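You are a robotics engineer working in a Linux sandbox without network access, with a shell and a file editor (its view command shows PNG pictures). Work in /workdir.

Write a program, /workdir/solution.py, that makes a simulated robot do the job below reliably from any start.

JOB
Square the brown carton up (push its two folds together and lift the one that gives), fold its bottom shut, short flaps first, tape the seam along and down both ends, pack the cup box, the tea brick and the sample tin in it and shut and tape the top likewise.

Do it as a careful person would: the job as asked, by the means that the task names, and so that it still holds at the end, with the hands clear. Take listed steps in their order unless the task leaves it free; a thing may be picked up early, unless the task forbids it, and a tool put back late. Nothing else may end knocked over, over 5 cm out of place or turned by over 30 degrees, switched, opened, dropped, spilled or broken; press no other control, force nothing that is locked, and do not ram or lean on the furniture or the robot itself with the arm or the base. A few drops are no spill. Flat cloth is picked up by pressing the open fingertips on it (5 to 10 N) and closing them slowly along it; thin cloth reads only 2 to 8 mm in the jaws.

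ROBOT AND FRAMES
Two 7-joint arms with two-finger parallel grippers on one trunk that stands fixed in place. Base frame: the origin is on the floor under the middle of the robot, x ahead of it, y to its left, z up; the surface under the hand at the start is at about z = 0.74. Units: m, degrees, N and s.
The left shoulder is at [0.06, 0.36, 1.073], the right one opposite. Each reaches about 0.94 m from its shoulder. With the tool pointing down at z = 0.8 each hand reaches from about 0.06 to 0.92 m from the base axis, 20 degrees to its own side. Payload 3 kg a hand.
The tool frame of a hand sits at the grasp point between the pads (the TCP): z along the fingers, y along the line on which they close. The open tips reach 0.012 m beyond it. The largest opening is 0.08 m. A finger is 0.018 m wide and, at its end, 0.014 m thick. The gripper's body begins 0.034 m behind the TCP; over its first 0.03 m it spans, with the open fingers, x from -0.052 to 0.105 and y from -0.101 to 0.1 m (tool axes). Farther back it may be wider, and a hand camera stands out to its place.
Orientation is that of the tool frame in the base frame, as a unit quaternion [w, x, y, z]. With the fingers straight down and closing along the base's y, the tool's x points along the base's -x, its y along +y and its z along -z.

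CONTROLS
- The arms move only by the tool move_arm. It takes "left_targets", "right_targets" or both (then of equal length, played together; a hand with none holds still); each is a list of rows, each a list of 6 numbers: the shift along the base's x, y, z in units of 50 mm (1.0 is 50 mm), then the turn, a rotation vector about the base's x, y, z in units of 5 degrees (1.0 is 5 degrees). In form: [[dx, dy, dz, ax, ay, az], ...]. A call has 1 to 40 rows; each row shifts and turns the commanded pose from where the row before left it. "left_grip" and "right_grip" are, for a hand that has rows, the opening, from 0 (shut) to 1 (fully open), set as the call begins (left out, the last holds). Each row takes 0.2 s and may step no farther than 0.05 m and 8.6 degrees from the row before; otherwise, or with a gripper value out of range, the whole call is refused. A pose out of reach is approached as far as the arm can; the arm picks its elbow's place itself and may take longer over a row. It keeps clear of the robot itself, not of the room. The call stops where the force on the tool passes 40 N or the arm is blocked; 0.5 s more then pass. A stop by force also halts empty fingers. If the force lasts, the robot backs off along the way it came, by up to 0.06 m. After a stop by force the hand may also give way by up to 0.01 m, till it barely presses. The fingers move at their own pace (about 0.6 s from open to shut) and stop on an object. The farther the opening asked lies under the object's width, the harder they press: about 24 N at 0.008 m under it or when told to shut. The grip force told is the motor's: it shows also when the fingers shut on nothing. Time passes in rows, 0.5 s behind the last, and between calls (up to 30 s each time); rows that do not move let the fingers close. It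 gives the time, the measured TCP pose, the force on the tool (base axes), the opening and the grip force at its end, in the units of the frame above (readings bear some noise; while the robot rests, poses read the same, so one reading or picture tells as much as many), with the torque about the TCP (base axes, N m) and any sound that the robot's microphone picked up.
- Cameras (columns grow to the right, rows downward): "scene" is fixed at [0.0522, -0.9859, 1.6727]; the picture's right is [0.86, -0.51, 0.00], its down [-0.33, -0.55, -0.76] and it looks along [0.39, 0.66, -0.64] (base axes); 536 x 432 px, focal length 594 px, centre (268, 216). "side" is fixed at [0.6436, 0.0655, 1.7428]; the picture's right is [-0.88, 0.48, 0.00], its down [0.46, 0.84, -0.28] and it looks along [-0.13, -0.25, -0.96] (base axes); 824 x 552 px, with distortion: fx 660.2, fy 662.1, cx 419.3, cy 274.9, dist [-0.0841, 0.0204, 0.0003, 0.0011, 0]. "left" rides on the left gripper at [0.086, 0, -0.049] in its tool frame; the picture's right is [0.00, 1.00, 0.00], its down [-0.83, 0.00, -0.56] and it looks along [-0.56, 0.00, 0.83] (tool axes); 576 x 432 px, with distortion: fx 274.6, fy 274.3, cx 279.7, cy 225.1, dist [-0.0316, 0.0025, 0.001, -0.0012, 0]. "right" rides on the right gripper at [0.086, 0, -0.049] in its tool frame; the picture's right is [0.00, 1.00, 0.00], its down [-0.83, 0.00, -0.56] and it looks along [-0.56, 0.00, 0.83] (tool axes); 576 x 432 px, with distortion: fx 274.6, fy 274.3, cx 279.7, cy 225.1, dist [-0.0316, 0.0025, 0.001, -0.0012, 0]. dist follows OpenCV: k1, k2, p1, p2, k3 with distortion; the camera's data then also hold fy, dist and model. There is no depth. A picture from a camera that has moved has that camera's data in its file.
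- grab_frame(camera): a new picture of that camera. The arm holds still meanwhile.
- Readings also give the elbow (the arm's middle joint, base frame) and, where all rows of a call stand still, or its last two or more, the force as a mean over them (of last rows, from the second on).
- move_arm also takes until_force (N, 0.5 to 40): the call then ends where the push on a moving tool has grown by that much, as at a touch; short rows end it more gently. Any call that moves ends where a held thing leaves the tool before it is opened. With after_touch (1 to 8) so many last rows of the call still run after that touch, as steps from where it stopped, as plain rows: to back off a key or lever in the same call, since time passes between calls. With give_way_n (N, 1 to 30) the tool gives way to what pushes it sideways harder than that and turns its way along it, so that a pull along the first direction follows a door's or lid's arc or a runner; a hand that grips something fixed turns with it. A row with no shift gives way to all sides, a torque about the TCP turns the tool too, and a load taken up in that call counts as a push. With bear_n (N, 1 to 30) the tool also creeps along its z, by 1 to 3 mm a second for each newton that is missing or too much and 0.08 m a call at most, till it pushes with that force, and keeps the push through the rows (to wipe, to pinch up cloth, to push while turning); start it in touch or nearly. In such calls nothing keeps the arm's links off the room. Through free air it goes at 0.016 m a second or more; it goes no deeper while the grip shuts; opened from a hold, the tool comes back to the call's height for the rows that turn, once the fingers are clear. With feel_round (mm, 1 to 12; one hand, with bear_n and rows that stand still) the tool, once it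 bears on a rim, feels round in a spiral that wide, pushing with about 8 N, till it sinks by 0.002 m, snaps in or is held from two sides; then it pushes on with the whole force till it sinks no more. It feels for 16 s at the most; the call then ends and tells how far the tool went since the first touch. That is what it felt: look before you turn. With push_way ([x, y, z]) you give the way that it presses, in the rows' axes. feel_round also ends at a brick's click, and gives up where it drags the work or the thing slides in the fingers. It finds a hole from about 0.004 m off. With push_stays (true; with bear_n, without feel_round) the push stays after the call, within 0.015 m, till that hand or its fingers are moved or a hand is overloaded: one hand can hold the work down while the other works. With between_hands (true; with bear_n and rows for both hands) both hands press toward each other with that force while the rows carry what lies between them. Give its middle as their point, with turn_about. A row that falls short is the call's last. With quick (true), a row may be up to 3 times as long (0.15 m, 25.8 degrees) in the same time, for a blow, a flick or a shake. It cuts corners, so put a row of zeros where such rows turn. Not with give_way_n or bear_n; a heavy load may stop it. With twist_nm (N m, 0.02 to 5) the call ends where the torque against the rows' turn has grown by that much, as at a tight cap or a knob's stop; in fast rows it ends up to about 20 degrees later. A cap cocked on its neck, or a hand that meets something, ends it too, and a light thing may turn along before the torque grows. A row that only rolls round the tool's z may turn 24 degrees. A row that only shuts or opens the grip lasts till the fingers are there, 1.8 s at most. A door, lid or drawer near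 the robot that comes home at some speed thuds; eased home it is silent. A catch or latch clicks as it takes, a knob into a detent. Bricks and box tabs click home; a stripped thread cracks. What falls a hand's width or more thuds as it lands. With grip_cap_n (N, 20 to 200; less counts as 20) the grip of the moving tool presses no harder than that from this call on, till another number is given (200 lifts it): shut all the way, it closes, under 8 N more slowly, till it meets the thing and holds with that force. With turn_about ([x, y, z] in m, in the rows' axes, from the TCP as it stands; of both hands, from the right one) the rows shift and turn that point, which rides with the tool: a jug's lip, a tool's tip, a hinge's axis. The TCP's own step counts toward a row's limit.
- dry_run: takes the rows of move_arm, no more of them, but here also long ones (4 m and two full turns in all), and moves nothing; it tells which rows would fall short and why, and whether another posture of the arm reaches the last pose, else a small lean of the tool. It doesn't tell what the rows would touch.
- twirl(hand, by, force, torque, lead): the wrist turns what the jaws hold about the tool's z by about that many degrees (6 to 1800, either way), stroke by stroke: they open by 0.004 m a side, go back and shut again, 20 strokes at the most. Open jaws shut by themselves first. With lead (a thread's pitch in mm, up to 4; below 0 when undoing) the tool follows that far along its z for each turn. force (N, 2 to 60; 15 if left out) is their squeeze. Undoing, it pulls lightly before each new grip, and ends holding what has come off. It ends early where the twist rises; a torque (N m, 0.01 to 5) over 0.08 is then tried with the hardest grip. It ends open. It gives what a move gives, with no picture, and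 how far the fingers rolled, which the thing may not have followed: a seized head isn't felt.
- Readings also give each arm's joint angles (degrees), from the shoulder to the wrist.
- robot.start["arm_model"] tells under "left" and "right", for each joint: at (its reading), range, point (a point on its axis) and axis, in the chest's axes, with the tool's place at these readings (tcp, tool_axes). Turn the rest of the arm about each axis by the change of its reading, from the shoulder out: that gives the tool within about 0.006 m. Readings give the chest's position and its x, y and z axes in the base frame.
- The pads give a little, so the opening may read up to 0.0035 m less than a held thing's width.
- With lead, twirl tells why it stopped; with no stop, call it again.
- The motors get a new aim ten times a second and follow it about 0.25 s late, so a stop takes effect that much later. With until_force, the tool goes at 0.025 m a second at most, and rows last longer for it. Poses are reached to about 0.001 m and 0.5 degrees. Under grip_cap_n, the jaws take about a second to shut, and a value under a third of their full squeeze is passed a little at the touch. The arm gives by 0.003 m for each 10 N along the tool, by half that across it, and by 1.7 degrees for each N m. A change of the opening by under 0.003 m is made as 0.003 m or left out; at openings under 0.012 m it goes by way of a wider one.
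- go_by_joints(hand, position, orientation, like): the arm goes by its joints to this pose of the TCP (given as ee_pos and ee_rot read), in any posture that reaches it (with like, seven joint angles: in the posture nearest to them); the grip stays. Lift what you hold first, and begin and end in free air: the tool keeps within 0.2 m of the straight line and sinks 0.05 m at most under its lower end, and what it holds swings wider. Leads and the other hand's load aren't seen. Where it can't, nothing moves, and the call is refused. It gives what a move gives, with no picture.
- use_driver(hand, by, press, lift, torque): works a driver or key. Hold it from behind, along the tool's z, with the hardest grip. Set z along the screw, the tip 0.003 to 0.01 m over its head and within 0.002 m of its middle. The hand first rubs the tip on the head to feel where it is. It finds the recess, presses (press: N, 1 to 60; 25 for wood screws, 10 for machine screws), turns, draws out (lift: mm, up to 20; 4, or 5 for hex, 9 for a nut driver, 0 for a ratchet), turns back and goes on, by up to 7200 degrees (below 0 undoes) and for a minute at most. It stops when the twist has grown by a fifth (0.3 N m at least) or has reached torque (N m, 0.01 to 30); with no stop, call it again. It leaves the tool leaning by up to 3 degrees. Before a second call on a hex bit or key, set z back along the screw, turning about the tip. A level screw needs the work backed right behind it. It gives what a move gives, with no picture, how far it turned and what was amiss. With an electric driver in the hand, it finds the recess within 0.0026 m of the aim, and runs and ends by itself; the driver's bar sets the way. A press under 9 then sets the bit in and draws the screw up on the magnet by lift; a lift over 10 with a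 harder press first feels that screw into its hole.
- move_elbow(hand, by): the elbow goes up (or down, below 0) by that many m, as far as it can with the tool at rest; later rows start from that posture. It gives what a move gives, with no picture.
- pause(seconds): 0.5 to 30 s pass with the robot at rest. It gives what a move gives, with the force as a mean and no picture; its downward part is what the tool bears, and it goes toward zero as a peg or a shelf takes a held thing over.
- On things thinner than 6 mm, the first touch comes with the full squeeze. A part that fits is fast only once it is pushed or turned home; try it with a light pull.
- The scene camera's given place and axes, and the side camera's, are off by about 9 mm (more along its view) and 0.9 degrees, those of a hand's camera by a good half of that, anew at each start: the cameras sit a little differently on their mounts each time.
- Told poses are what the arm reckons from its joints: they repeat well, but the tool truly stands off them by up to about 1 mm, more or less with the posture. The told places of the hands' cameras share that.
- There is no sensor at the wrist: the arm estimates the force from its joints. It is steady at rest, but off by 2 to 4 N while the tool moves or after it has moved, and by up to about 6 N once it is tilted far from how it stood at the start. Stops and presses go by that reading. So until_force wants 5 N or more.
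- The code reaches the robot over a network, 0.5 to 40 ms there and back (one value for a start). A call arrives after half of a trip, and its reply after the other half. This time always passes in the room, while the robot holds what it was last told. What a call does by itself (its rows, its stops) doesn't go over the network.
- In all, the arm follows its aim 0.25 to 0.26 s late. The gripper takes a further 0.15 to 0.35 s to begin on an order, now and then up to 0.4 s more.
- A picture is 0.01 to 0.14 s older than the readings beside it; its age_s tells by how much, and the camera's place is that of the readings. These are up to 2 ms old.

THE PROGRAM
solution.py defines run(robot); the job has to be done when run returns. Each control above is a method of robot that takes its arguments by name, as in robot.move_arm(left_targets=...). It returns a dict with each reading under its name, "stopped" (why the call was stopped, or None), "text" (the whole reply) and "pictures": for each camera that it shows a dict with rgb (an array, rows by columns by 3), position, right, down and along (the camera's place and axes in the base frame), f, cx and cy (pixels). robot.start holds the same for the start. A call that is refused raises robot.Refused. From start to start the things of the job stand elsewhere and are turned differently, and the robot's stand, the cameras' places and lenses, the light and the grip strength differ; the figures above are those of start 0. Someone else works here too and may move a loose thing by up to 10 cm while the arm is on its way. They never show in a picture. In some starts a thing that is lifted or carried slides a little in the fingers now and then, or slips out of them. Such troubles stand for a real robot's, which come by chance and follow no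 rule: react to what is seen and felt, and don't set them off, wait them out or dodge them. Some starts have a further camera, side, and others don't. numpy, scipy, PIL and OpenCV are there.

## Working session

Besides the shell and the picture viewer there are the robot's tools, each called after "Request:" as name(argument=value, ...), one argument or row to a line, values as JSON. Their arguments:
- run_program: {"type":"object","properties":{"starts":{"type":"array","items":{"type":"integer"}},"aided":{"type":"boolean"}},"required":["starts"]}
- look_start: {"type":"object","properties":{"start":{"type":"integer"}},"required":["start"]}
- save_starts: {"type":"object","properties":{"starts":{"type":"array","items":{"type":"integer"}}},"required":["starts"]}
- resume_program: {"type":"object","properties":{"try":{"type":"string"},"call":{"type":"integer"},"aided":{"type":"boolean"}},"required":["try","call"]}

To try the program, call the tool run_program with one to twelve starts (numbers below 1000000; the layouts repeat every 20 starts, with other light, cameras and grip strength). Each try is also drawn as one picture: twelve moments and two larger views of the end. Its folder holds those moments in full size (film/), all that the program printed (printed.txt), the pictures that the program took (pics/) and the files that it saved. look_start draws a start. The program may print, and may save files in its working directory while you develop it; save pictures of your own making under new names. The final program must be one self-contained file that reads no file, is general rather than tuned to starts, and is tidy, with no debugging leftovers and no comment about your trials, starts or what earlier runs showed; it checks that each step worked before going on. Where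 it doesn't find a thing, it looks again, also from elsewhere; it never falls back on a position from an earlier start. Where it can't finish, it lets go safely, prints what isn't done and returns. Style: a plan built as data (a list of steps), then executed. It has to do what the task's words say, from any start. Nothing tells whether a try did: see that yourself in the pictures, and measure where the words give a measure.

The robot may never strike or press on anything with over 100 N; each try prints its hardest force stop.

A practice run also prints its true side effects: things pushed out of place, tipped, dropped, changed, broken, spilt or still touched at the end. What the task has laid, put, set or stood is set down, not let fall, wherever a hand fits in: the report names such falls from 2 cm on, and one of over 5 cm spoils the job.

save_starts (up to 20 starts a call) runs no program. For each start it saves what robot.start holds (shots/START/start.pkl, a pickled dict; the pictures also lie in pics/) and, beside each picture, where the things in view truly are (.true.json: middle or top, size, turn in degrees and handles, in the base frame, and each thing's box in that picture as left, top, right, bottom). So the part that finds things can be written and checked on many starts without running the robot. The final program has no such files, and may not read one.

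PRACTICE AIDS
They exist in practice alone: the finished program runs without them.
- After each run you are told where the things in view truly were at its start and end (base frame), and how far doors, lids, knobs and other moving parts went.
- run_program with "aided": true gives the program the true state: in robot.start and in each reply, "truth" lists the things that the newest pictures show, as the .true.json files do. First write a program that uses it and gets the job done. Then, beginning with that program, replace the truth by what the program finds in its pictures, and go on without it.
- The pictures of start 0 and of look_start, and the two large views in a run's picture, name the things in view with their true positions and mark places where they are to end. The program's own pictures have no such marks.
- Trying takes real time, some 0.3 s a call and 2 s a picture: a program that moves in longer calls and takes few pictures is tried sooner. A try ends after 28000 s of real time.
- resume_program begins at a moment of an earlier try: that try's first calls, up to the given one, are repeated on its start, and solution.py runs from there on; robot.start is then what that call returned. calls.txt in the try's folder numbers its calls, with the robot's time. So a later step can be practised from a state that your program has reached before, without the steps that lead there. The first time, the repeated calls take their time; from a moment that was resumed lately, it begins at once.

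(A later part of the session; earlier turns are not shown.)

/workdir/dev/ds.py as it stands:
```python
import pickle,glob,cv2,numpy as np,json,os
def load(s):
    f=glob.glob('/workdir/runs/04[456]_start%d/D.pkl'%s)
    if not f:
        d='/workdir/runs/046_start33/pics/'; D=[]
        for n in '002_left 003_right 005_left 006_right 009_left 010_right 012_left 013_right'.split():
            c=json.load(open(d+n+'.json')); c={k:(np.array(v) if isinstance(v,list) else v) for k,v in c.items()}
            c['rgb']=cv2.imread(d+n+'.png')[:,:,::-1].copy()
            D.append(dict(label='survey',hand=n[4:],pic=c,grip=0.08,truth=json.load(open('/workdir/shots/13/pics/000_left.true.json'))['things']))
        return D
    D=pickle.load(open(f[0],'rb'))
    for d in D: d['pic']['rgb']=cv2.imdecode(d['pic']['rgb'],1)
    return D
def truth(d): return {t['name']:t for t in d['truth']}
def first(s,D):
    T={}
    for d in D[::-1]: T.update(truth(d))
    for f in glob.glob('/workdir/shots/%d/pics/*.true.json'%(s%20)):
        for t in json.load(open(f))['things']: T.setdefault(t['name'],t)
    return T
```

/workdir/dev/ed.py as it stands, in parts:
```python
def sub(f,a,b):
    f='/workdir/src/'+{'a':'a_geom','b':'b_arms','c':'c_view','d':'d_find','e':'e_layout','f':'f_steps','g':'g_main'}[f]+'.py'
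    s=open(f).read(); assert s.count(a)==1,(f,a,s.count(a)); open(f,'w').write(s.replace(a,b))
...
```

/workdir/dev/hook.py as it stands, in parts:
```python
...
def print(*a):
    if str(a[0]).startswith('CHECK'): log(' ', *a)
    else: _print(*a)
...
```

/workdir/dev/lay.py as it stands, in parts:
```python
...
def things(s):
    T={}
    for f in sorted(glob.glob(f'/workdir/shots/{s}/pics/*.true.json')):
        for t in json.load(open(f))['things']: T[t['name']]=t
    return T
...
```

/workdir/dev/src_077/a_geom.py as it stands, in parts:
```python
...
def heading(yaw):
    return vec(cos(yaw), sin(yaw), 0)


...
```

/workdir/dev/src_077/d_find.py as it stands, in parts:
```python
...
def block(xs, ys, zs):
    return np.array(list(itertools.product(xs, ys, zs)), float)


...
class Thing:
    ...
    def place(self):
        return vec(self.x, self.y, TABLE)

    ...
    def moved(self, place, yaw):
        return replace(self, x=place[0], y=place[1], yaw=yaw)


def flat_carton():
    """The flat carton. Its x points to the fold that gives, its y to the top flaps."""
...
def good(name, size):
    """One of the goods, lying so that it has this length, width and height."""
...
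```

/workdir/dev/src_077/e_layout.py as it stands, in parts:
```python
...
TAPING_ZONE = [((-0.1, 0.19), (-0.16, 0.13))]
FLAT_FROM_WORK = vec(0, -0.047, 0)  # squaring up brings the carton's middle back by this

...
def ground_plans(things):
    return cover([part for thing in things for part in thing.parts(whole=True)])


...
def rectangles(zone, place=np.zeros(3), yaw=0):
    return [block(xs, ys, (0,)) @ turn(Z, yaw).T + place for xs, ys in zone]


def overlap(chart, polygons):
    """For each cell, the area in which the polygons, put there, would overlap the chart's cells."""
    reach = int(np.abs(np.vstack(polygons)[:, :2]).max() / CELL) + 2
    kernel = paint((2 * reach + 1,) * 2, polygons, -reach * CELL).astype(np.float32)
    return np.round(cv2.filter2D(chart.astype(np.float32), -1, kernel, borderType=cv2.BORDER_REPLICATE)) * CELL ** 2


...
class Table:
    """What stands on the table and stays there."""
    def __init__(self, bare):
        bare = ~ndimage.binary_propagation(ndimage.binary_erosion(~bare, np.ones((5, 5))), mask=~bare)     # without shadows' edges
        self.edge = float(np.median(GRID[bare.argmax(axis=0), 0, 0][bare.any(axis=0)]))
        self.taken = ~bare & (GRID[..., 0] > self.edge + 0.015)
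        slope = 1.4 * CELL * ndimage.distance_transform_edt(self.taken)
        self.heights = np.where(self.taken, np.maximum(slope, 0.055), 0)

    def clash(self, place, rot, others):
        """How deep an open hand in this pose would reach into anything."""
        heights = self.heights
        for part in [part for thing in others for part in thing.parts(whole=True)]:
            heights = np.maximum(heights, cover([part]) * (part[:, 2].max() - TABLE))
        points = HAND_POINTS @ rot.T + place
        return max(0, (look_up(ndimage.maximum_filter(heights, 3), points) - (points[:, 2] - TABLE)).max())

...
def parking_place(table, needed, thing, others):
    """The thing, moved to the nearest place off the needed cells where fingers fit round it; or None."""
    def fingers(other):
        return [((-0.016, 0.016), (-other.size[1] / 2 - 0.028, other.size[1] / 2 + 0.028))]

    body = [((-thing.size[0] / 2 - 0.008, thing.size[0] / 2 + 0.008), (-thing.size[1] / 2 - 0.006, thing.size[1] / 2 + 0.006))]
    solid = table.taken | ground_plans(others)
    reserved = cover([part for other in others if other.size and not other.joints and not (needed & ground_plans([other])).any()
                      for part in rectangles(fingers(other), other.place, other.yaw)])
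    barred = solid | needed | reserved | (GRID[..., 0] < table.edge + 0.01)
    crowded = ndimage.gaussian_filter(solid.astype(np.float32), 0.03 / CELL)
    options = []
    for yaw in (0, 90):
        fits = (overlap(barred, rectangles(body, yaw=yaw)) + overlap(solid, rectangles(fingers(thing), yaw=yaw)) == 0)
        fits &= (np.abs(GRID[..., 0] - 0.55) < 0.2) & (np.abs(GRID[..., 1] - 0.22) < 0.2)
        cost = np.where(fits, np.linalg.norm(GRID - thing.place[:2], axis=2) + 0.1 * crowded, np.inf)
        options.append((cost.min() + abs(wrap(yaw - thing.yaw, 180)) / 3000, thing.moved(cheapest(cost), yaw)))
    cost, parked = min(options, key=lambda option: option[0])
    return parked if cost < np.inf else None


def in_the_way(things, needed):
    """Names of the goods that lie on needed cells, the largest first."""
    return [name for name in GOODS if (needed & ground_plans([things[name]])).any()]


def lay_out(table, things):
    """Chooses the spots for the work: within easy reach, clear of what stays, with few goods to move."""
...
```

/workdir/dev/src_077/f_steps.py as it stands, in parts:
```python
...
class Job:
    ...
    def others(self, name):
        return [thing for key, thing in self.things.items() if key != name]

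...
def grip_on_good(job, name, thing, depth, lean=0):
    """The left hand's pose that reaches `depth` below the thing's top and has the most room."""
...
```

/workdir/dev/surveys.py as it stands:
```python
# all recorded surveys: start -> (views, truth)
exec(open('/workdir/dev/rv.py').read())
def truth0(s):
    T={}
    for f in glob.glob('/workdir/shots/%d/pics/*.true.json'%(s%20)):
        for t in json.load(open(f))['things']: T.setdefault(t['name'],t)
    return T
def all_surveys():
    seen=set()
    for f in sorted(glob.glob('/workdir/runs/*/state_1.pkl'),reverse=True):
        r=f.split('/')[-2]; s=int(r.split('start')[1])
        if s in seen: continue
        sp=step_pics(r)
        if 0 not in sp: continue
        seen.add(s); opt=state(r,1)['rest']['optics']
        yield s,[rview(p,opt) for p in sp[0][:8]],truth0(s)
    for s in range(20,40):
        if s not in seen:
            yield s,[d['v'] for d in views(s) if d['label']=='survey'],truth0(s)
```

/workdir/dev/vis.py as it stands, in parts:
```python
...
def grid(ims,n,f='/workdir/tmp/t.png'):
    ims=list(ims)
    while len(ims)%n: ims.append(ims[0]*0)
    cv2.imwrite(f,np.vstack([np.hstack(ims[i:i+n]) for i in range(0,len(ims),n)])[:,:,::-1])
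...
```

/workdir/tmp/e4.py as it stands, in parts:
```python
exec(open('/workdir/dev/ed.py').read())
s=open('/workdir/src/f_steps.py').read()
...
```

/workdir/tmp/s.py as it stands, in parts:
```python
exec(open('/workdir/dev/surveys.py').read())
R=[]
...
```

Request:
resume_program(
  try="077_start83",
  call=305,
  aided=true,
)

```text
start 83: the program ran to its end; ended at 568 s after 10 calls; force stops 0; side effects: tea set leaflet is still touched; cup box was let fall 4 cm into its place; picture: runs/078_start83/film.png
truly, at the start (base frame, m): brown carton middle [0.537, 0.001, 0.742], turned -110.0 degrees; cup box middle [0.384, 0.186, 0.762], turned 69.0 degrees; brown carton inside top [0.491, 0.018, 0.813], turned -110.0 degrees; tea brick middle [0.489, 0.195, 0.753], turned -63.0 degrees; sample tin middle [0.638, 0.195, 0.762], turned 50.0 degrees; brown carton back top flap middle [0.575, -0.162, 0.751], turned to 0.0 degrees (shut 90.0, open 0.0); small caddy middle [0.523, 0.415, 0.765], turned 90.0 degrees; brown carton back wall middle [0.489, -0.13, 0.751], turned to 178.0 degrees (shut 90.0, open 0.0); celadon strainer middle [0.605, 0.445, 0.752], turned 90.0 degrees; brown carton front top flap middle [0.623, -0.031, 0.742], turned to 0.0 degrees (shut 90.0, open 0.0); brown carton right wall middle [0.479, -0.159, 0.744], turned to 2.0 degrees (shut 90.0, open 0.0); caddy stopper middle [0.523, 0.49, 0.751], turned 90.0 degrees; brown carton left top flap middle [0.63, -0.001, 0.748], turned to 0.0 degrees (shut 90.0, open 0.0); leaflet middle [0.829, -0.107, 0.873], turned -102.0 degrees; celadon cup middle [0.445, 0.47, 0.755], turned 90.0 degrees; brown carton left wall middle [0.548, 0.029, 0.748], turned to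 2.0 degrees (shut 90.0, open 0.0)
truly, at the end (base frame, m): brown carton middle [0.504, -0.052, 0.797], turned 179.0 degrees; cup box middle [0.537, 0.017, 0.769], turned 0.0 degrees; tea brick middle [0.498, 0.021, 0.802], turned -90.0 degrees; sample tin middle [0.72, 0.149, 0.762], turned 50.0 degrees; brown carton left wall middle [0.605, 0.019, 0.797], turned to 87.8 degrees (shut 90.0, open 0.0); brown carton left top flap middle [0.606, 0.019, 0.885], turned to -1.5 degrees (shut 90.0, open 0.0); brown carton left bottom flap middle [0.569, 0.018, 0.746], turned to 89.9 degrees (shut 90.0, open 0.0); brown carton back wall middle [0.501, 0.092, 0.797], turned to 92.2 degrees (shut 90.0, open 0.0); brown carton back top flap middle [0.502, 0.122, 0.873], turned to -56.0 degrees (shut 90.0, open 0.0); brown carton back bottom flap middle [0.501, 0.056, 0.742], turned to 90.1 degrees (shut 90.0, open 0.0); leaflet middle [0.858, 0.382, 0.873], turned -89.0 degrees; leaflet middle [0.829, -0.107, 0.873], turned -102.0 degrees; brown carton front top flap middle [0.504, -0.081, 0.873], turned to -56.1 degrees (shut 90.0, open 0.0); brown carton right bottom flap middle [0.437, 0.023, 0.746], turned to 89.9 degrees (shut 90.0, open 0.0); celadon strainer middle [0.605, 0.445, 0.752], turned 90.0 degrees; small caddy middle [0.523, 0.415, 0.765], turned 90.0 degrees
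truly, parts that move: brown carton back top flap turns from 90 (shut) to 0 (open) degrees: 0 at the start, -96.9 to 1.6 on the way, -56 at the end; brown carton back wall turns from 90 (shut) to 0 (open) degrees: 178 at the start, 45 to 178 on the way, 92.2 at the end; brown carton front top flap turns from 90 (shut) to 0 (open) degrees: 0 at the start, -97 to 1.7 on the way, -56.1 at the end; brown carton right wall turns from 90 (shut) to 0 (open) degrees: 2 at the start, 2 to 135 on the way, 87.8 at the end; brown carton left top flap turns from 90 (shut) to 0 (open) degrees: 0 at the start, -1.8 to 1 on the way, -1.5 at the end; brown carton left wall turns from 90 (shut) to 0 (open) degrees: 2 at the start, 2 to 135 on the way, 87.8 at the end; brown carton right bottom flap turns from 90 (shut) to 0 (open) degrees: -0 at the start, -0 to 149.5 on the way, 89.9 at the end; brown carton back bottom flap turns from 90 (shut) to 0 (open) degrees: 0 at the start, -0.6 to 90.4 on the way, 90.1 at the end
[0.7224, 0.149, 0.8157] [0.096, 0.699, 0.703, -0.091]
[0.7224, 0.1485, 0.8125] [-2.2, 0.8, 1.8] [0.17, -0.4, 0.18] None
[0.7222, 0.1485, 0.8101] [-2.7, 1.3, 1.9] [0.16, -0.43, 0.17] None
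[0.7222, 0.1495, 0.8069] [-4.4, 2.2, 3.0] [0.01, -0.75, 0.2] None
[0.7217, 0.1492, 0.8035] [-2.7, 2.1, 1.7] [0.01, -0.48, 0.01] None
```

```bash
cd /workdir && cat dev/vis.py | head -30; cat dev/ed.py; cat > dev/clear.py <<'E'
# true clearance of the hand from the leaflets for parking and packing grips, over recorded states
exec(open('/workdir/dev/surveys.py').read())
def leaflets(s):
    L={}
    for f in glob.glob('/workdir/shots/%d/pics/*.true.json'%(s%20))+glob.glob('/workdir/shots/%d/pics/*.true.json'%(s%20+20)):
        for t in json.load(open(f))['things']:
            if 'leaflet' in t['name']: L[tuple(np.round(t['centre'][:2],2))]=t
    return list(L.values())
BODY=np.vstack([block(np.linspace(-.03,.03,4),np.linspace(-.101,.101,12),(-.036,)),block((.105,.08),(-.02,0,.02),(-.034,)),block((-.052,),(-.02,.02),(-.047,))])
def clearance(place,rot,L):
    P=BODY@rot.T+place; best=1
    for t in L:
        a=heading(t['yaw']); b=heading(t['yaw']+90); b=b*np.sign(b[0])
        d=P-vec(*t['centre']); al=np.abs(d@a)-.21; dep=d@b+t['size'][1]/2
        n=(P[:,2]-TABLE-2*dep)/5**.5
        best=min(best,np.maximum(al,n).min())
    return best
seen=set()
for f in sorted(glob.glob('/workdir/runs/*/state_1.pkl'),reverse=True):
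    r=f.split('/')[-2]; s=int(r.split('start')[1])
    if s in seen or int(r[:3])<60: continue
    seen.add(s); S=pickle.load(open(f,'rb'))
    table=Table(~S['table']['taken']&(GRID[...,0]>=S['table']['edge']))
    mk=lambda k,v: replace((good(k,v[3]) if k in GOODS else gun() if 'gun' in k else flat_carton()).moved(v[:2],v[2]),quality=1)
    job=Job(None,things={k:mk(k,v) for k,v in S['things'].items()},table=table)
    job.layout=lay_out(table,job.things); L=leaflets(s); out=[]
    for name in in_the_way(job.things,job.layout.needed):
        p=parking_place(table,job.layout.needed,job.things[name],job.others(name))
        out.append('%s>%.2f,%.2f[%d,%d]'%(name[:3],p.x,p.y,1000*clearance(*grip_on_good(job,name,job.things[name],.028),L),1000*clearance(*grip_on_good(job,name,p,.028),L)))
        job.things[name]=p
    job.things['carton']=box(*OUTER,LOW,short=0,long=-56).moved(job.layout.work,0)
    for name in GOODS:
        g=grip_on_good(job,name,job.things[name],.012,15*('tin' in name))
        out.append('%s%d/%d'%(name[:3],1000*min(clearance(*g,L),.099),1000*table.clash(*g,[job.carton])))
        del job.things[name]
    print(s%20,s,len(L),np.round(job.layout.work[:2],2),*out)
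E
python3 dev/clear.py | sort -n | tee tmp/clear0.txt
```

```text
import sys,time,os; sys.path.insert(0,'/workdir/dev')
for _f in sorted(os.listdir('/workdir/src')):
    if _f.endswith('.py'): exec(compile(open('/workdir/src/'+_f).read(),_f,'exec'))
from ds import *
np.set_printoptions(precision=1,suppress=True,linewidth=200)
CAL=pickle.load(open('/workdir/tmp/cal2.pkl','rb')) if os.path.exists('/workdir/tmp/cal2.pkl') else {}
def views(s):
    D=load(s)
    for d in D: d['v']=View(d['pic'],d['grip'])
    for h in HANDS:
        if (s,h) not in CAL:
            V=[d['v'] for d in D if d['hand']==h and d['label']=='survey']
            CAL[s,h]=(mounting_error(V),table_grey(V)); pickle.dump(CAL,open('/workdir/tmp/cal2.pkl','wb'))
    for d in D: d['v'].develop(*CAL[s,d['hand']])
    return D
def grid(ims,n,f='/workdir/tmp/t.png'):
    ims=list(ims)
    while len(ims)%n: ims.append(ims[0]*0)
    cv2.imwrite(f,np.vstack([np.hstack(ims[i:i+n]) for i in range(0,len(ims),n)])[:,:,::-1])
def classes(v):
    col=dict(table=(128,128,128),card=(190,140,70),tape=(255,120,0),red=(255,0,0),blue=(0,0,255),green=(0,200,0),cream=(255,255,150))
    im=sum(v.colour(k)[...,None]*np.array(c) for k,c in col.items())
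    im[v.clear==0]=(60,0,60)
    return np.clip(im,0,255).astype(np.uint8)
def draw(v,things,col=(0,255,255)):
    im=v.rgb.copy()
    for t in things:
        if t is None: continue
        P=t.parts(); w,n=outline(v,t)
        for p in v.project(w@np.vstack(P)): cv2.circle(im,tuple(np.round(p*8).astype(int)),8,col,-1,shift=3)
def sub(f,a,b):
    f='/workdir/src/'+{'a':'a_geom','b':'b_arms','c':'c_view','d':'d_find','e':'e_layout','f':'f_steps','g':'g_main'}[f]+'.py'
    s=open(f).read(); assert s.count(a)==1,(f,a,s.count(a)); open(f,'w').write(s.replace(a,b))
def fn(f,name,new):
    """replace a top-level def"""
    import re
    f='/workdir/src/'+{'a':'a_geom','b':'b_arms','c':'c_view','d':'d_find','e':'e_layout','f':'f_steps','g':'g_main'}[f]+'.py'
    s=open(f).read(); a=s.index('\ndef '+name+'(')+1; m=re.search(r'\n\n\n(?=\S)',s[a:]); b=a+m.start() if m else len(s)-1
    open(f,'w').write(s[:a]+new.strip('\n')+s[b:])
0 40 2 [ 0.5 -0.1] cup>0.40,0.16[156,208] tea>0.63,0.16[-2,53] sam>0.55,0.22[110,80] cup99/0 tea4/0 sam84/5
0 60 2 [ 0.5 -0.1] cup>0.38,0.21[156,223] tea>0.63,0.21[-2,50] cup99/0 tea0/0 sam65/0
0 80 2 [ 0.5 -0.1] cup>0.40,0.16[155,208] tea>0.63,0.16[-3,50] sam>0.55,0.22[109,77] cup99/0 tea0/0 sam80/5
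1 41 0 [ 0.5 -0.1] sam>0.55,0.32[1000,1000] cup99/0 tea99/0 sam99/0
1 61 0 [ 0.5 -0.1] sam>0.55,0.32[1000,1000] cup99/0 tea99/0 sam99/0
1 81 0 [ 0.5 -0.1] sam>0.55,0.32[1000,1000] cup99/0 tea99/0 sam99/0
2 42 1 [ 0.5 -0.1] cup>0.61,0.20[67,63] tea>0.43,0.22[199,228] sam>0.70,0.20[198,8] cup71/0 tea99/0 sam46/0
2 62 1 [ 0.5 -0.1] cup>0.65,0.21[66,28] tea>0.43,0.23[198,228] sam>0.72,0.10[197,-6] cup35/0 tea99/0 sam31/0
2 82 1 [ 0.5 -0.1] cup>0.61,0.20[68,63] tea>0.43,0.22[199,228] sam>0.70,0.20[199,8] cup71/0 tea99/0 sam46/0
3 43 1 [0.5 0. ] cup>0.38,0.29[292,309] tea>0.57,0.31[203,146] sam>0.72,0.19[70,58] cup99/0 tea99/0 sam74/0
3 63 1 [0.5 0. ] cup>0.38,0.29[293,309] tea>0.57,0.31[204,146] sam>0.72,0.14[71,4] cup99/0 tea99/0 sam14/0
3 83 1 [0.5 0. ] cup>0.38,0.29[293,309] tea>0.57,0.31[204,146] sam>0.72,0.15[71,7] cup99/0 tea99/0 sam18/0
4 44 0 [ 0.5 -0.1] cup>0.66,0.21[1000,1000] tea>0.41,0.21[1000,1000] sam>0.72,0.12[1000,1000] cup99/0 tea99/0 sam99/0
4 64 0 [ 0.5 -0.1] cup>0.40,0.20[1000,1000] tea>0.63,0.20[1000,1000] sam>0.71,0.20[1000,1000] cup99/0 tea99/0 sam99/0
5 45 1 [0.5 0. ] cup>0.38,0.33[245,260] tea>0.58,0.30[146,138] sam>0.66,0.30[48,126] cup99/0 tea99/0 sam99/0
5 65 1 [0.5 0. ] cup>0.38,0.33[244,260] tea>0.58,0.30[145,138] sam>0.66,0.30[49,122] cup99/0 tea99/0 sam99/0
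6 66 1 [ 0.5 -0.1] cup>0.38,0.15[220,227] tea>0.50,0.17[138,118] cup99/0 tea99/0 sam47/0
7 47 0 [ 0.5 -0.1] cup>0.72,0.08[1000,1000] tea>0.72,0.18[1000,1000] sam>0.43,0.21[1000,1000] cup99/0 tea99/0 sam99/0
7 67 0 [ 0.5 -0.1] cup>0.72,0.08[1000,1000] tea>0.72,0.18[1000,1000] sam>0.43,0.21[1000,1000] cup99/0 tea99/0 sam99/0
8 68 0 [ 0.5 -0.1] cup99/0 tea99/0 sam99/0
9 49 0 [ 0.5 -0.1] cup>0.43,0.21[1000,1000] cup99/0 tea99/0 sam99/0
9 69 0 [ 0.5 -0.1] cup>0.43,0.24[1000,1000] tea>0.65,0.22[1000,1000] cup99/0 tea99/0 sam99/0
10 50 0 [ 0.5 -0.1] cup>0.35,0.08[1000,1000] tea>0.61,0.16[1000,1000] sam>0.40,0.16[1000,1000] cup99/0 tea99/0 sam99/0
10 70 0 [ 0.5 -0.1] cup>0.35,0.08[1000,1000] tea>0.61,0.16[1000,1000] sam>0.40,0.16[1000,1000] cup99/0 tea99/0 sam99/0
11 71 1 [ 0.5 -0.1] cup>0.38,0.17[204,260] tea>0.57,0.15[96,173] sam>0.65,0.15[54,170] cup99/0 tea99/0 sam99/0
12 52 1 [ 0.5 -0.1] cup>0.40,0.22[254,257] tea>0.57,0.24[167,99] sam>0.68,0.22[0,4] cup99/0 tea99/0 sam7/0
12 72 1 [ 0.5 -0.1] cup>0.40,0.22[254,257] tea>0.57,0.24[166,99] sam>0.72,0.10[0,3] cup99/0 tea99/0 sam31/0
13 33 1 [ 0.5 -0.2] tea>0.61,0.12[92,19] sam>0.39,0.18[97,224] cup99/0 tea22/0 sam99/0
13 53 1 [ 0.5 -0.2] tea>0.61,0.12[92,19] sam>0.39,0.17[96,220] cup99/0 tea22/0 sam99/0
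13 73 1 [ 0.5 -0.2] tea>0.62,0.12[91,15] sam>0.39,0.18[95,224] cup99/0 tea19/0 sam99/0
14 54 0 [ 0.5 -0.1] cup>0.43,0.24[1000,1000] tea>0.54,0.27[1000,1000] cup99/0 tea99/0 sam99/0
14 74 0 [ 0.5 -0.1] cup>0.43,0.24[1000,1000] tea>0.55,0.27[1000,1000] cup99/0 tea99/0 sam99/0
15 75 0 [ 0.5 -0. ] tea>0.67,0.25[1000,1000] cup99/0 tea99/0 sam99/0
16 56 1 [ 0.5 -0.1] cup>0.35,0.15[256,267] tea>0.61,0.15[119,198] sam>0.53,0.20[163,292] cup99/0 tea99/0 sam99/0
16 76 1 [ 0.5 -0.1] cup>0.35,0.15[255,267] tea>0.61,0.15[118,198] sam>0.53,0.20[163,288] cup99/0 tea99/0 sam99/0
17 57 2 [ 0.5 -0.1] cup>0.40,0.18[209,226] tea>0.66,0.18[103,66] cup99/0 tea16/0 sam99/0
17 77 2 [ 0.5 -0.1] cup>0.40,0.18[210,226] tea>0.67,0.18[104,62] cup99/0 tea12/0 sam99/0
18 58 0 [ 0.4 -0.1] cup>0.35,0.17[1000,1000] tea>0.50,0.17[1000,1000] cup99/0 tea99/0 sam99/0
18 78 0 [ 0.4 -0.1] cup>0.35,0.17[1000,1000] tea>0.50,0.17[1000,1000] cup99/0 tea99/0 sam99/0
19 59 2 [ 0.5 -0.1] cup>0.39,0.22[212,219] tea>0.36,0.31[277,268] sam>0.48,0.27[243,141] cup99/0 tea99/0 sam99/0
19 79 2 [ 0.5 -0.1] cup>0.39,0.22[213,219] tea>0.36,0.31[277,268] sam>0.48,0.27[243,141] cup99/0 tea99/0 sam99/0
```

```bash
cd /workdir && cat > /tmp/e.py <<'E'
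exec(open('/workdir/dev/ed.py').read())
sub('e',"""        slope = 1.4 * CELL * ndimage.distance_transform_edt(self.taken)
""","""        depth = CELL * ndimage.distance_transform_edt(self.taken | ndimage.binary_closing(self.taken, np.ones((11, 11))))
""")
sub('e',"np.where(self.taken, np.maximum(slope, 0.055), 0)","np.where(self.taken, np.maximum(2 * depth, 0.055), 0)      # what is wide may be tall")
sub('e',"""        cost = np.where(fits, np.linalg.norm(GRID - thing.place[:2], axis=2) + 0.1 * crowded, np.inf)
""","""        cramped = 0.1 * crowded + 100 * overlap(table.heights > 0.06, rectangles(HAND_ZONE, yaw=yaw))
        cost = np.where(fits, np.linalg.norm(GRID - thing.place[:2], axis=2) + cramped, np.inf)
""")
sub('e',"""FLAT_FROM_WORK =""","""HAND_ZONE = [((-0.045, 0.045), (-0.11, 0.11))]
FLAT_FROM_WORK =""")
E
python3 /tmp/e.py; sed -i "s|out.append('%s%d/%d'%(name\[:3\],1000\*min(clearance(\*g,L),.099),1000\*table.clash(\*g,\[job.carton\])))|out.append('%s%d/%d@%d'%(name[:3],1000*min(clearance(*g,L),.099),1000*table.clash(*g,[job.carton]),yaw_of(g[1][:,0])))|" dev/clear.py; python3 dev/clear.py | sort -n | sed 's/\[1000,1000\]//g' | tee tmp/clear1.txt
```

```text
0 40 2 [ 0.5 -0.1] cup>0.40,0.16[156,208] tea>0.63,0.16[-2,53] sam>0.55,0.22[110,79] cup99/0@0 tea57/0@180 sam99/16@-135
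0 60 2 [ 0.5 -0.1] cup>0.36,0.21[156,248] tea>0.63,0.21[-2,50] cup99/0@0 tea53/4@180 sam59/3@-14
0 80 2 [ 0.5 -0.1] cup>0.40,0.16[155,208] tea>0.63,0.16[-3,50] sam>0.55,0.22[109,76] cup99/0@0 tea53/0@180 sam78/22@45
1 41 0 [ 0.5 -0.1] sam>0.56,0.33 cup99/0@7 tea99/0@104 sam99/0@119
1 61 0 [ 0.5 -0.1] sam>0.57,0.33 cup99/0@7 tea99/0@104 sam99/0@119
1 81 0 [ 0.5 -0.1] sam>0.57,0.33 cup99/0@7 tea99/0@105 sam99/0@119
2 42 1 [ 0.5 -0.1] cup>0.69,0.20[67,45] tea>0.41,0.20[199,241] sam>0.60,0.20[198,104] cup52/0@180 tea99/0@0 sam99/0@-150
2 62 1 [ 0.5 -0.1] cup>0.69,0.21[66,45] tea>0.43,0.23[198,228] sam>0.72,0.10[197,12] cup52/0@180 tea99/36@90 sam31/0@165
2 82 1 [ 0.5 -0.1] cup>0.68,0.20[68,52] tea>0.41,0.20[199,241] sam>0.60,0.20[199,104] cup59/0@180 tea99/0@0 sam99/0@-150
3 43 1 [0.5 0. ] cup>0.38,0.29[292,309] tea>0.57,0.31[203,146] sam>0.72,0.19[70,51] cup99/0@0 tea99/0@90 sam74/0@165
3 63 1 [0.5 0. ] cup>0.38,0.29[293,309] tea>0.57,0.31[204,146] sam>0.72,0.14[71,41] cup99/0@0 tea99/0@90 sam66/0@165
3 83 1 [0.5 0. ] cup>0.38,0.29[293,309] tea>0.57,0.31[204,146] sam>0.72,0.15[71,42] cup99/0@0 tea99/0@90 sam67/0@165
4 44 0 [ 0.5 -0.1] cup>0.70,0.21 tea>0.43,0.23 sam>0.72,0.12 cup99/0@180 tea99/36@90 sam99/0@165
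4 64 0 [ 0.5 -0.1] cup>0.40,0.20 tea>0.67,0.22 sam>0.58,0.20 cup99/0@0 tea99/38@90 sam99/5@-14
5 45 1 [0.5 0. ] cup>0.38,0.33[245,260] tea>0.58,0.30[146,138] sam>0.66,0.30[48,127] cup99/0@0 tea99/0@0 sam99/0@150
5 65 1 [0.5 0. ] cup>0.38,0.33[244,260] tea>0.58,0.30[145,138] sam>0.66,0.30[49,122] cup99/0@0 tea99/0@0 sam99/0@150
6 66 1 [ 0.5 -0.1] cup>0.38,0.15[220,227] tea>0.50,0.17[138,118] cup99/0@90 tea99/8@0 sam47/0@59
7 47 0 [ 0.5 -0.1] cup>0.72,0.08 tea>0.72,0.18 sam>0.43,0.21 cup99/0@90 tea99/0@90 sam99/0@90
7 67 0 [ 0.5 -0.1] cup>0.72,0.08 tea>0.72,0.18 sam>0.43,0.21 cup99/0@90 tea99/0@90 sam99/0@90
8 68 0 [ 0.5 -0.1] cup99/0@40 tea99/0@114 sam99/0@90
9 49 0 [ 0.5 -0.1] cup>0.43,0.21 cup99/0@90 tea99/0@31 sam99/0@135
9 69 0 [ 0.5 -0.1] cup>0.43,0.24 tea>0.65,0.22 cup99/0@90 tea99/0@0 sam99/0@135
10 50 0 [ 0.5 -0.1] cup>0.35,0.08 tea>0.65,0.16 sam>0.40,0.17 cup99/0@90 tea99/0@180 sam99/0@119
10 70 0 [ 0.5 -0.1] cup>0.35,0.08 tea>0.65,0.16 sam>0.39,0.17 cup99/0@90 tea99/0@180 sam99/0@180
11 71 1 [ 0.5 -0.1] cup>0.36,0.15[204,259] tea>0.64,0.15[96,170] sam>0.56,0.15[54,196] cup99/0@0 tea99/0@180 sam99/0@-14
12 52 1 [ 0.5 -0.1] cup>0.40,0.22[254,257] tea>0.57,0.24[167,99] sam>0.68,0.22[12,11] cup99/0@0 tea99/0@90 sam12/0@105
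12 72 1 [ 0.5 -0.1] cup>0.40,0.22[254,257] tea>0.57,0.24[166,99] sam>0.72,0.10[0,3] cup99/0@0 tea99/0@90 sam31/0@165
13 33 1 [ 0.5 -0.2] tea>0.61,0.12[92,19] sam>0.39,0.18[97,222] cup99/0@20 tea22/0@90 sam99/0@119
13 53 1 [ 0.5 -0.2] tea>0.61,0.12[92,19] sam>0.39,0.17[96,219] cup99/0@20 tea22/0@90 sam99/0@119
13 73 1 [ 0.5 -0.2] tea>0.62,0.12[91,15] sam>0.39,0.18[95,222] cup99/0@20 tea19/0@90 sam99/0@119
14 54 0 [ 0.5 -0.1] cup>0.43,0.24 tea>0.50,0.32 cup99/0@90 tea99/14@90 sam99/0@45
14 74 0 [ 0.5 -0.1] cup>0.43,0.24 tea>0.54,0.27 cup99/0@90 tea99/0@0 sam99/0@45
15 75 0 [ 0.5 -0. ] tea>0.67,0.25 cup99/0@174 tea99/0@0 sam99/0@90
16 56 1 [ 0.5 -0.1] cup>0.36,0.21[256,318] tea>0.65,0.21[119,265] sam>0.55,0.22[163,280] cup99/0@0 tea99/0@180 sam99/22@45
16 76 1 [ 0.5 -0.1] cup>0.35,0.15[255,267] tea>0.61,0.15[118,198] sam>0.56,0.22[163,267] cup99/0@0 tea99/0@0 sam99/0@-120
17 57 2 [ 0.5 -0.1] cup>0.40,0.18[209,226] tea>0.66,0.18[103,66] cup99/0@0 tea16/0@0 sam99/0@45
17 77 2 [ 0.5 -0.1] cup>0.40,0.18[210,226] tea>0.67,0.18[104,62] cup99/0@0 tea12/0@0 sam99/0@45
18 58 0 [ 0.4 -0.1] cup>0.35,0.17 tea>0.50,0.17 cup99/0@90 tea99/19@90 sam99/0@90
18 78 0 [ 0.4 -0.1] cup>0.35,0.17 tea>0.50,0.17 cup99/0@90 tea99/16@90 sam99/0@90
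19 59 2 [ 0.5 -0.1] cup>0.39,0.22[212,219] tea>0.36,0.31[277,240] sam>0.56,0.22[243,66] cup99/0@0 tea99/0@0 sam69/0@90
19 79 2 [ 0.5 -0.1] cup>0.39,0.22[213,219] tea>0.36,0.31[277,240] sam>0.56,0.22[243,66] cup99/0@0 tea99/0@0 sam69/0@90
```

```bash
cd /workdir && cat > /tmp/e.py <<'E'
exec(open('/workdir/dev/ed.py').read())
sub('e',"""        depth = CELL * ndimage.distance_transform_edt(self.taken | ndimage.binary_closing(self.taken, np.ones((11, 11))))
""","""        wide = ndimage.grey_closing(ndimage.grey_opening(self.taken.astype(np.uint8), 21), 21)
        depth = CELL * ndimage.distance_transform_edt(wide)
""")
E
python3 /tmp/e.py; cat > /tmp/a.py <<'E'
exec(open('/workdir/dev/surveys.py').read())
seen={}
for f in sorted(glob.glob('/workdir/runs/*/state_1.pkl'),reverse=True):
    r=f.split('/')[-2]; s=int(r.split('start')[1])%20
    if s in seen or int(r[:3])<60: continue
    S=pickle.load(open(f,'rb'))
    table=Table(~S['table']['taken']&(GRID[...,0]>=S['table']['edge']))
    mk=lambda k,v: replace((good(k,v[3]) if k in GOODS else gun() if 'gun' in k else flat_carton()).moved(v[:2],v[2]),quality=1)
    job=Job(None,things={k:mk(k,v) for k,v in S['things'].items()},table=table)
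    job.layout=lay_out(table,job.things)
    for name in in_the_way(job.things,job.layout.needed):
        job.things[name]=parking_place(table,job.layout.needed,job.things[name],job.others(name))
    im=np.dstack([np.clip(table.heights/0.15*255,0,255)]*3).astype(np.uint8)
    im[job.layout.needed]+=np.array([0,0,70],np.uint8)
    job.things['carton']=box(*OUTER,LOW,short=0,long=-56).moved(job.layout.work,0)
    im[ground_plans([job.carton])]=(150,100,50)
    for name,c in zip(GOODS,((0,100,255),(255,255,150),(0,200,0))): im[ground_plans([job.things[name]])]=c
    for name in GOODS:
        p,rot=grip_on_good(job,name,job.things[name],.012,15*('tin' in name)); del job.things[name]
        P=HAND_POINTS@rot.T+p; h=cv2.convexHull(((P[:,:2]-GRID[0,0])[:,::-1]/CELL).astype(np.int32)); cv2.polylines(im,[h],True,(255,0,0))
    im=np.ascontiguousarray(im[::-1,::-1][:170,30:320]); cv2.putText(im,str(s),(2,165),0,.5,(255,255,0)); seen[s]=cv2.copyMakeBorder(im,1,1,1,1,0,value=(255,0,255))
grid([cv2.resize(seen[s],None,fx=1.3,fy=1.3) for s in sorted(seen)],4,'/workdir/tmp/a.png')
E
python3 /tmp/a.py;  python3 dev/clear.py | sort -n | sed 's/\[1000,1000\]//g' > tmp/clear1.txt; cat tmp/clear1.txt | grep -E "[a-z][0-9-]+/[1-9]"
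```

```text
0 40 2 [ 0.5 -0.1] cup>0.40,0.16[156,208] tea>0.63,0.16[-2,53] sam>0.55,0.22[110,80] cup99/0@0 tea57/0@180 sam84/5@90
0 60 2 [ 0.5 -0.1] cup>0.38,0.21[156,223] tea>0.63,0.21[-2,50] cup99/0@0 tea53/0@180 sam59/3@-14
0 80 2 [ 0.5 -0.1] cup>0.40,0.16[155,208] tea>0.63,0.16[-3,50] sam>0.55,0.22[109,77] cup99/0@0 tea53/0@180 sam80/5@90
10 50 0 [ 0.5 -0.1] cup>0.35,0.08 tea>0.65,0.16 sam>0.40,0.16 cup99/0@90 tea99/28@180 sam99/0@0
10 70 0 [ 0.5 -0.1] cup>0.35,0.08 tea>0.65,0.16 sam>0.40,0.16 cup99/0@90 tea99/20@180 sam99/0@0
16 56 1 [ 0.5 -0.1] cup>0.36,0.21[256,318] tea>0.65,0.21[119,265] sam>0.55,0.22[163,309] cup99/0@0 tea99/20@180 sam99/5@90
```

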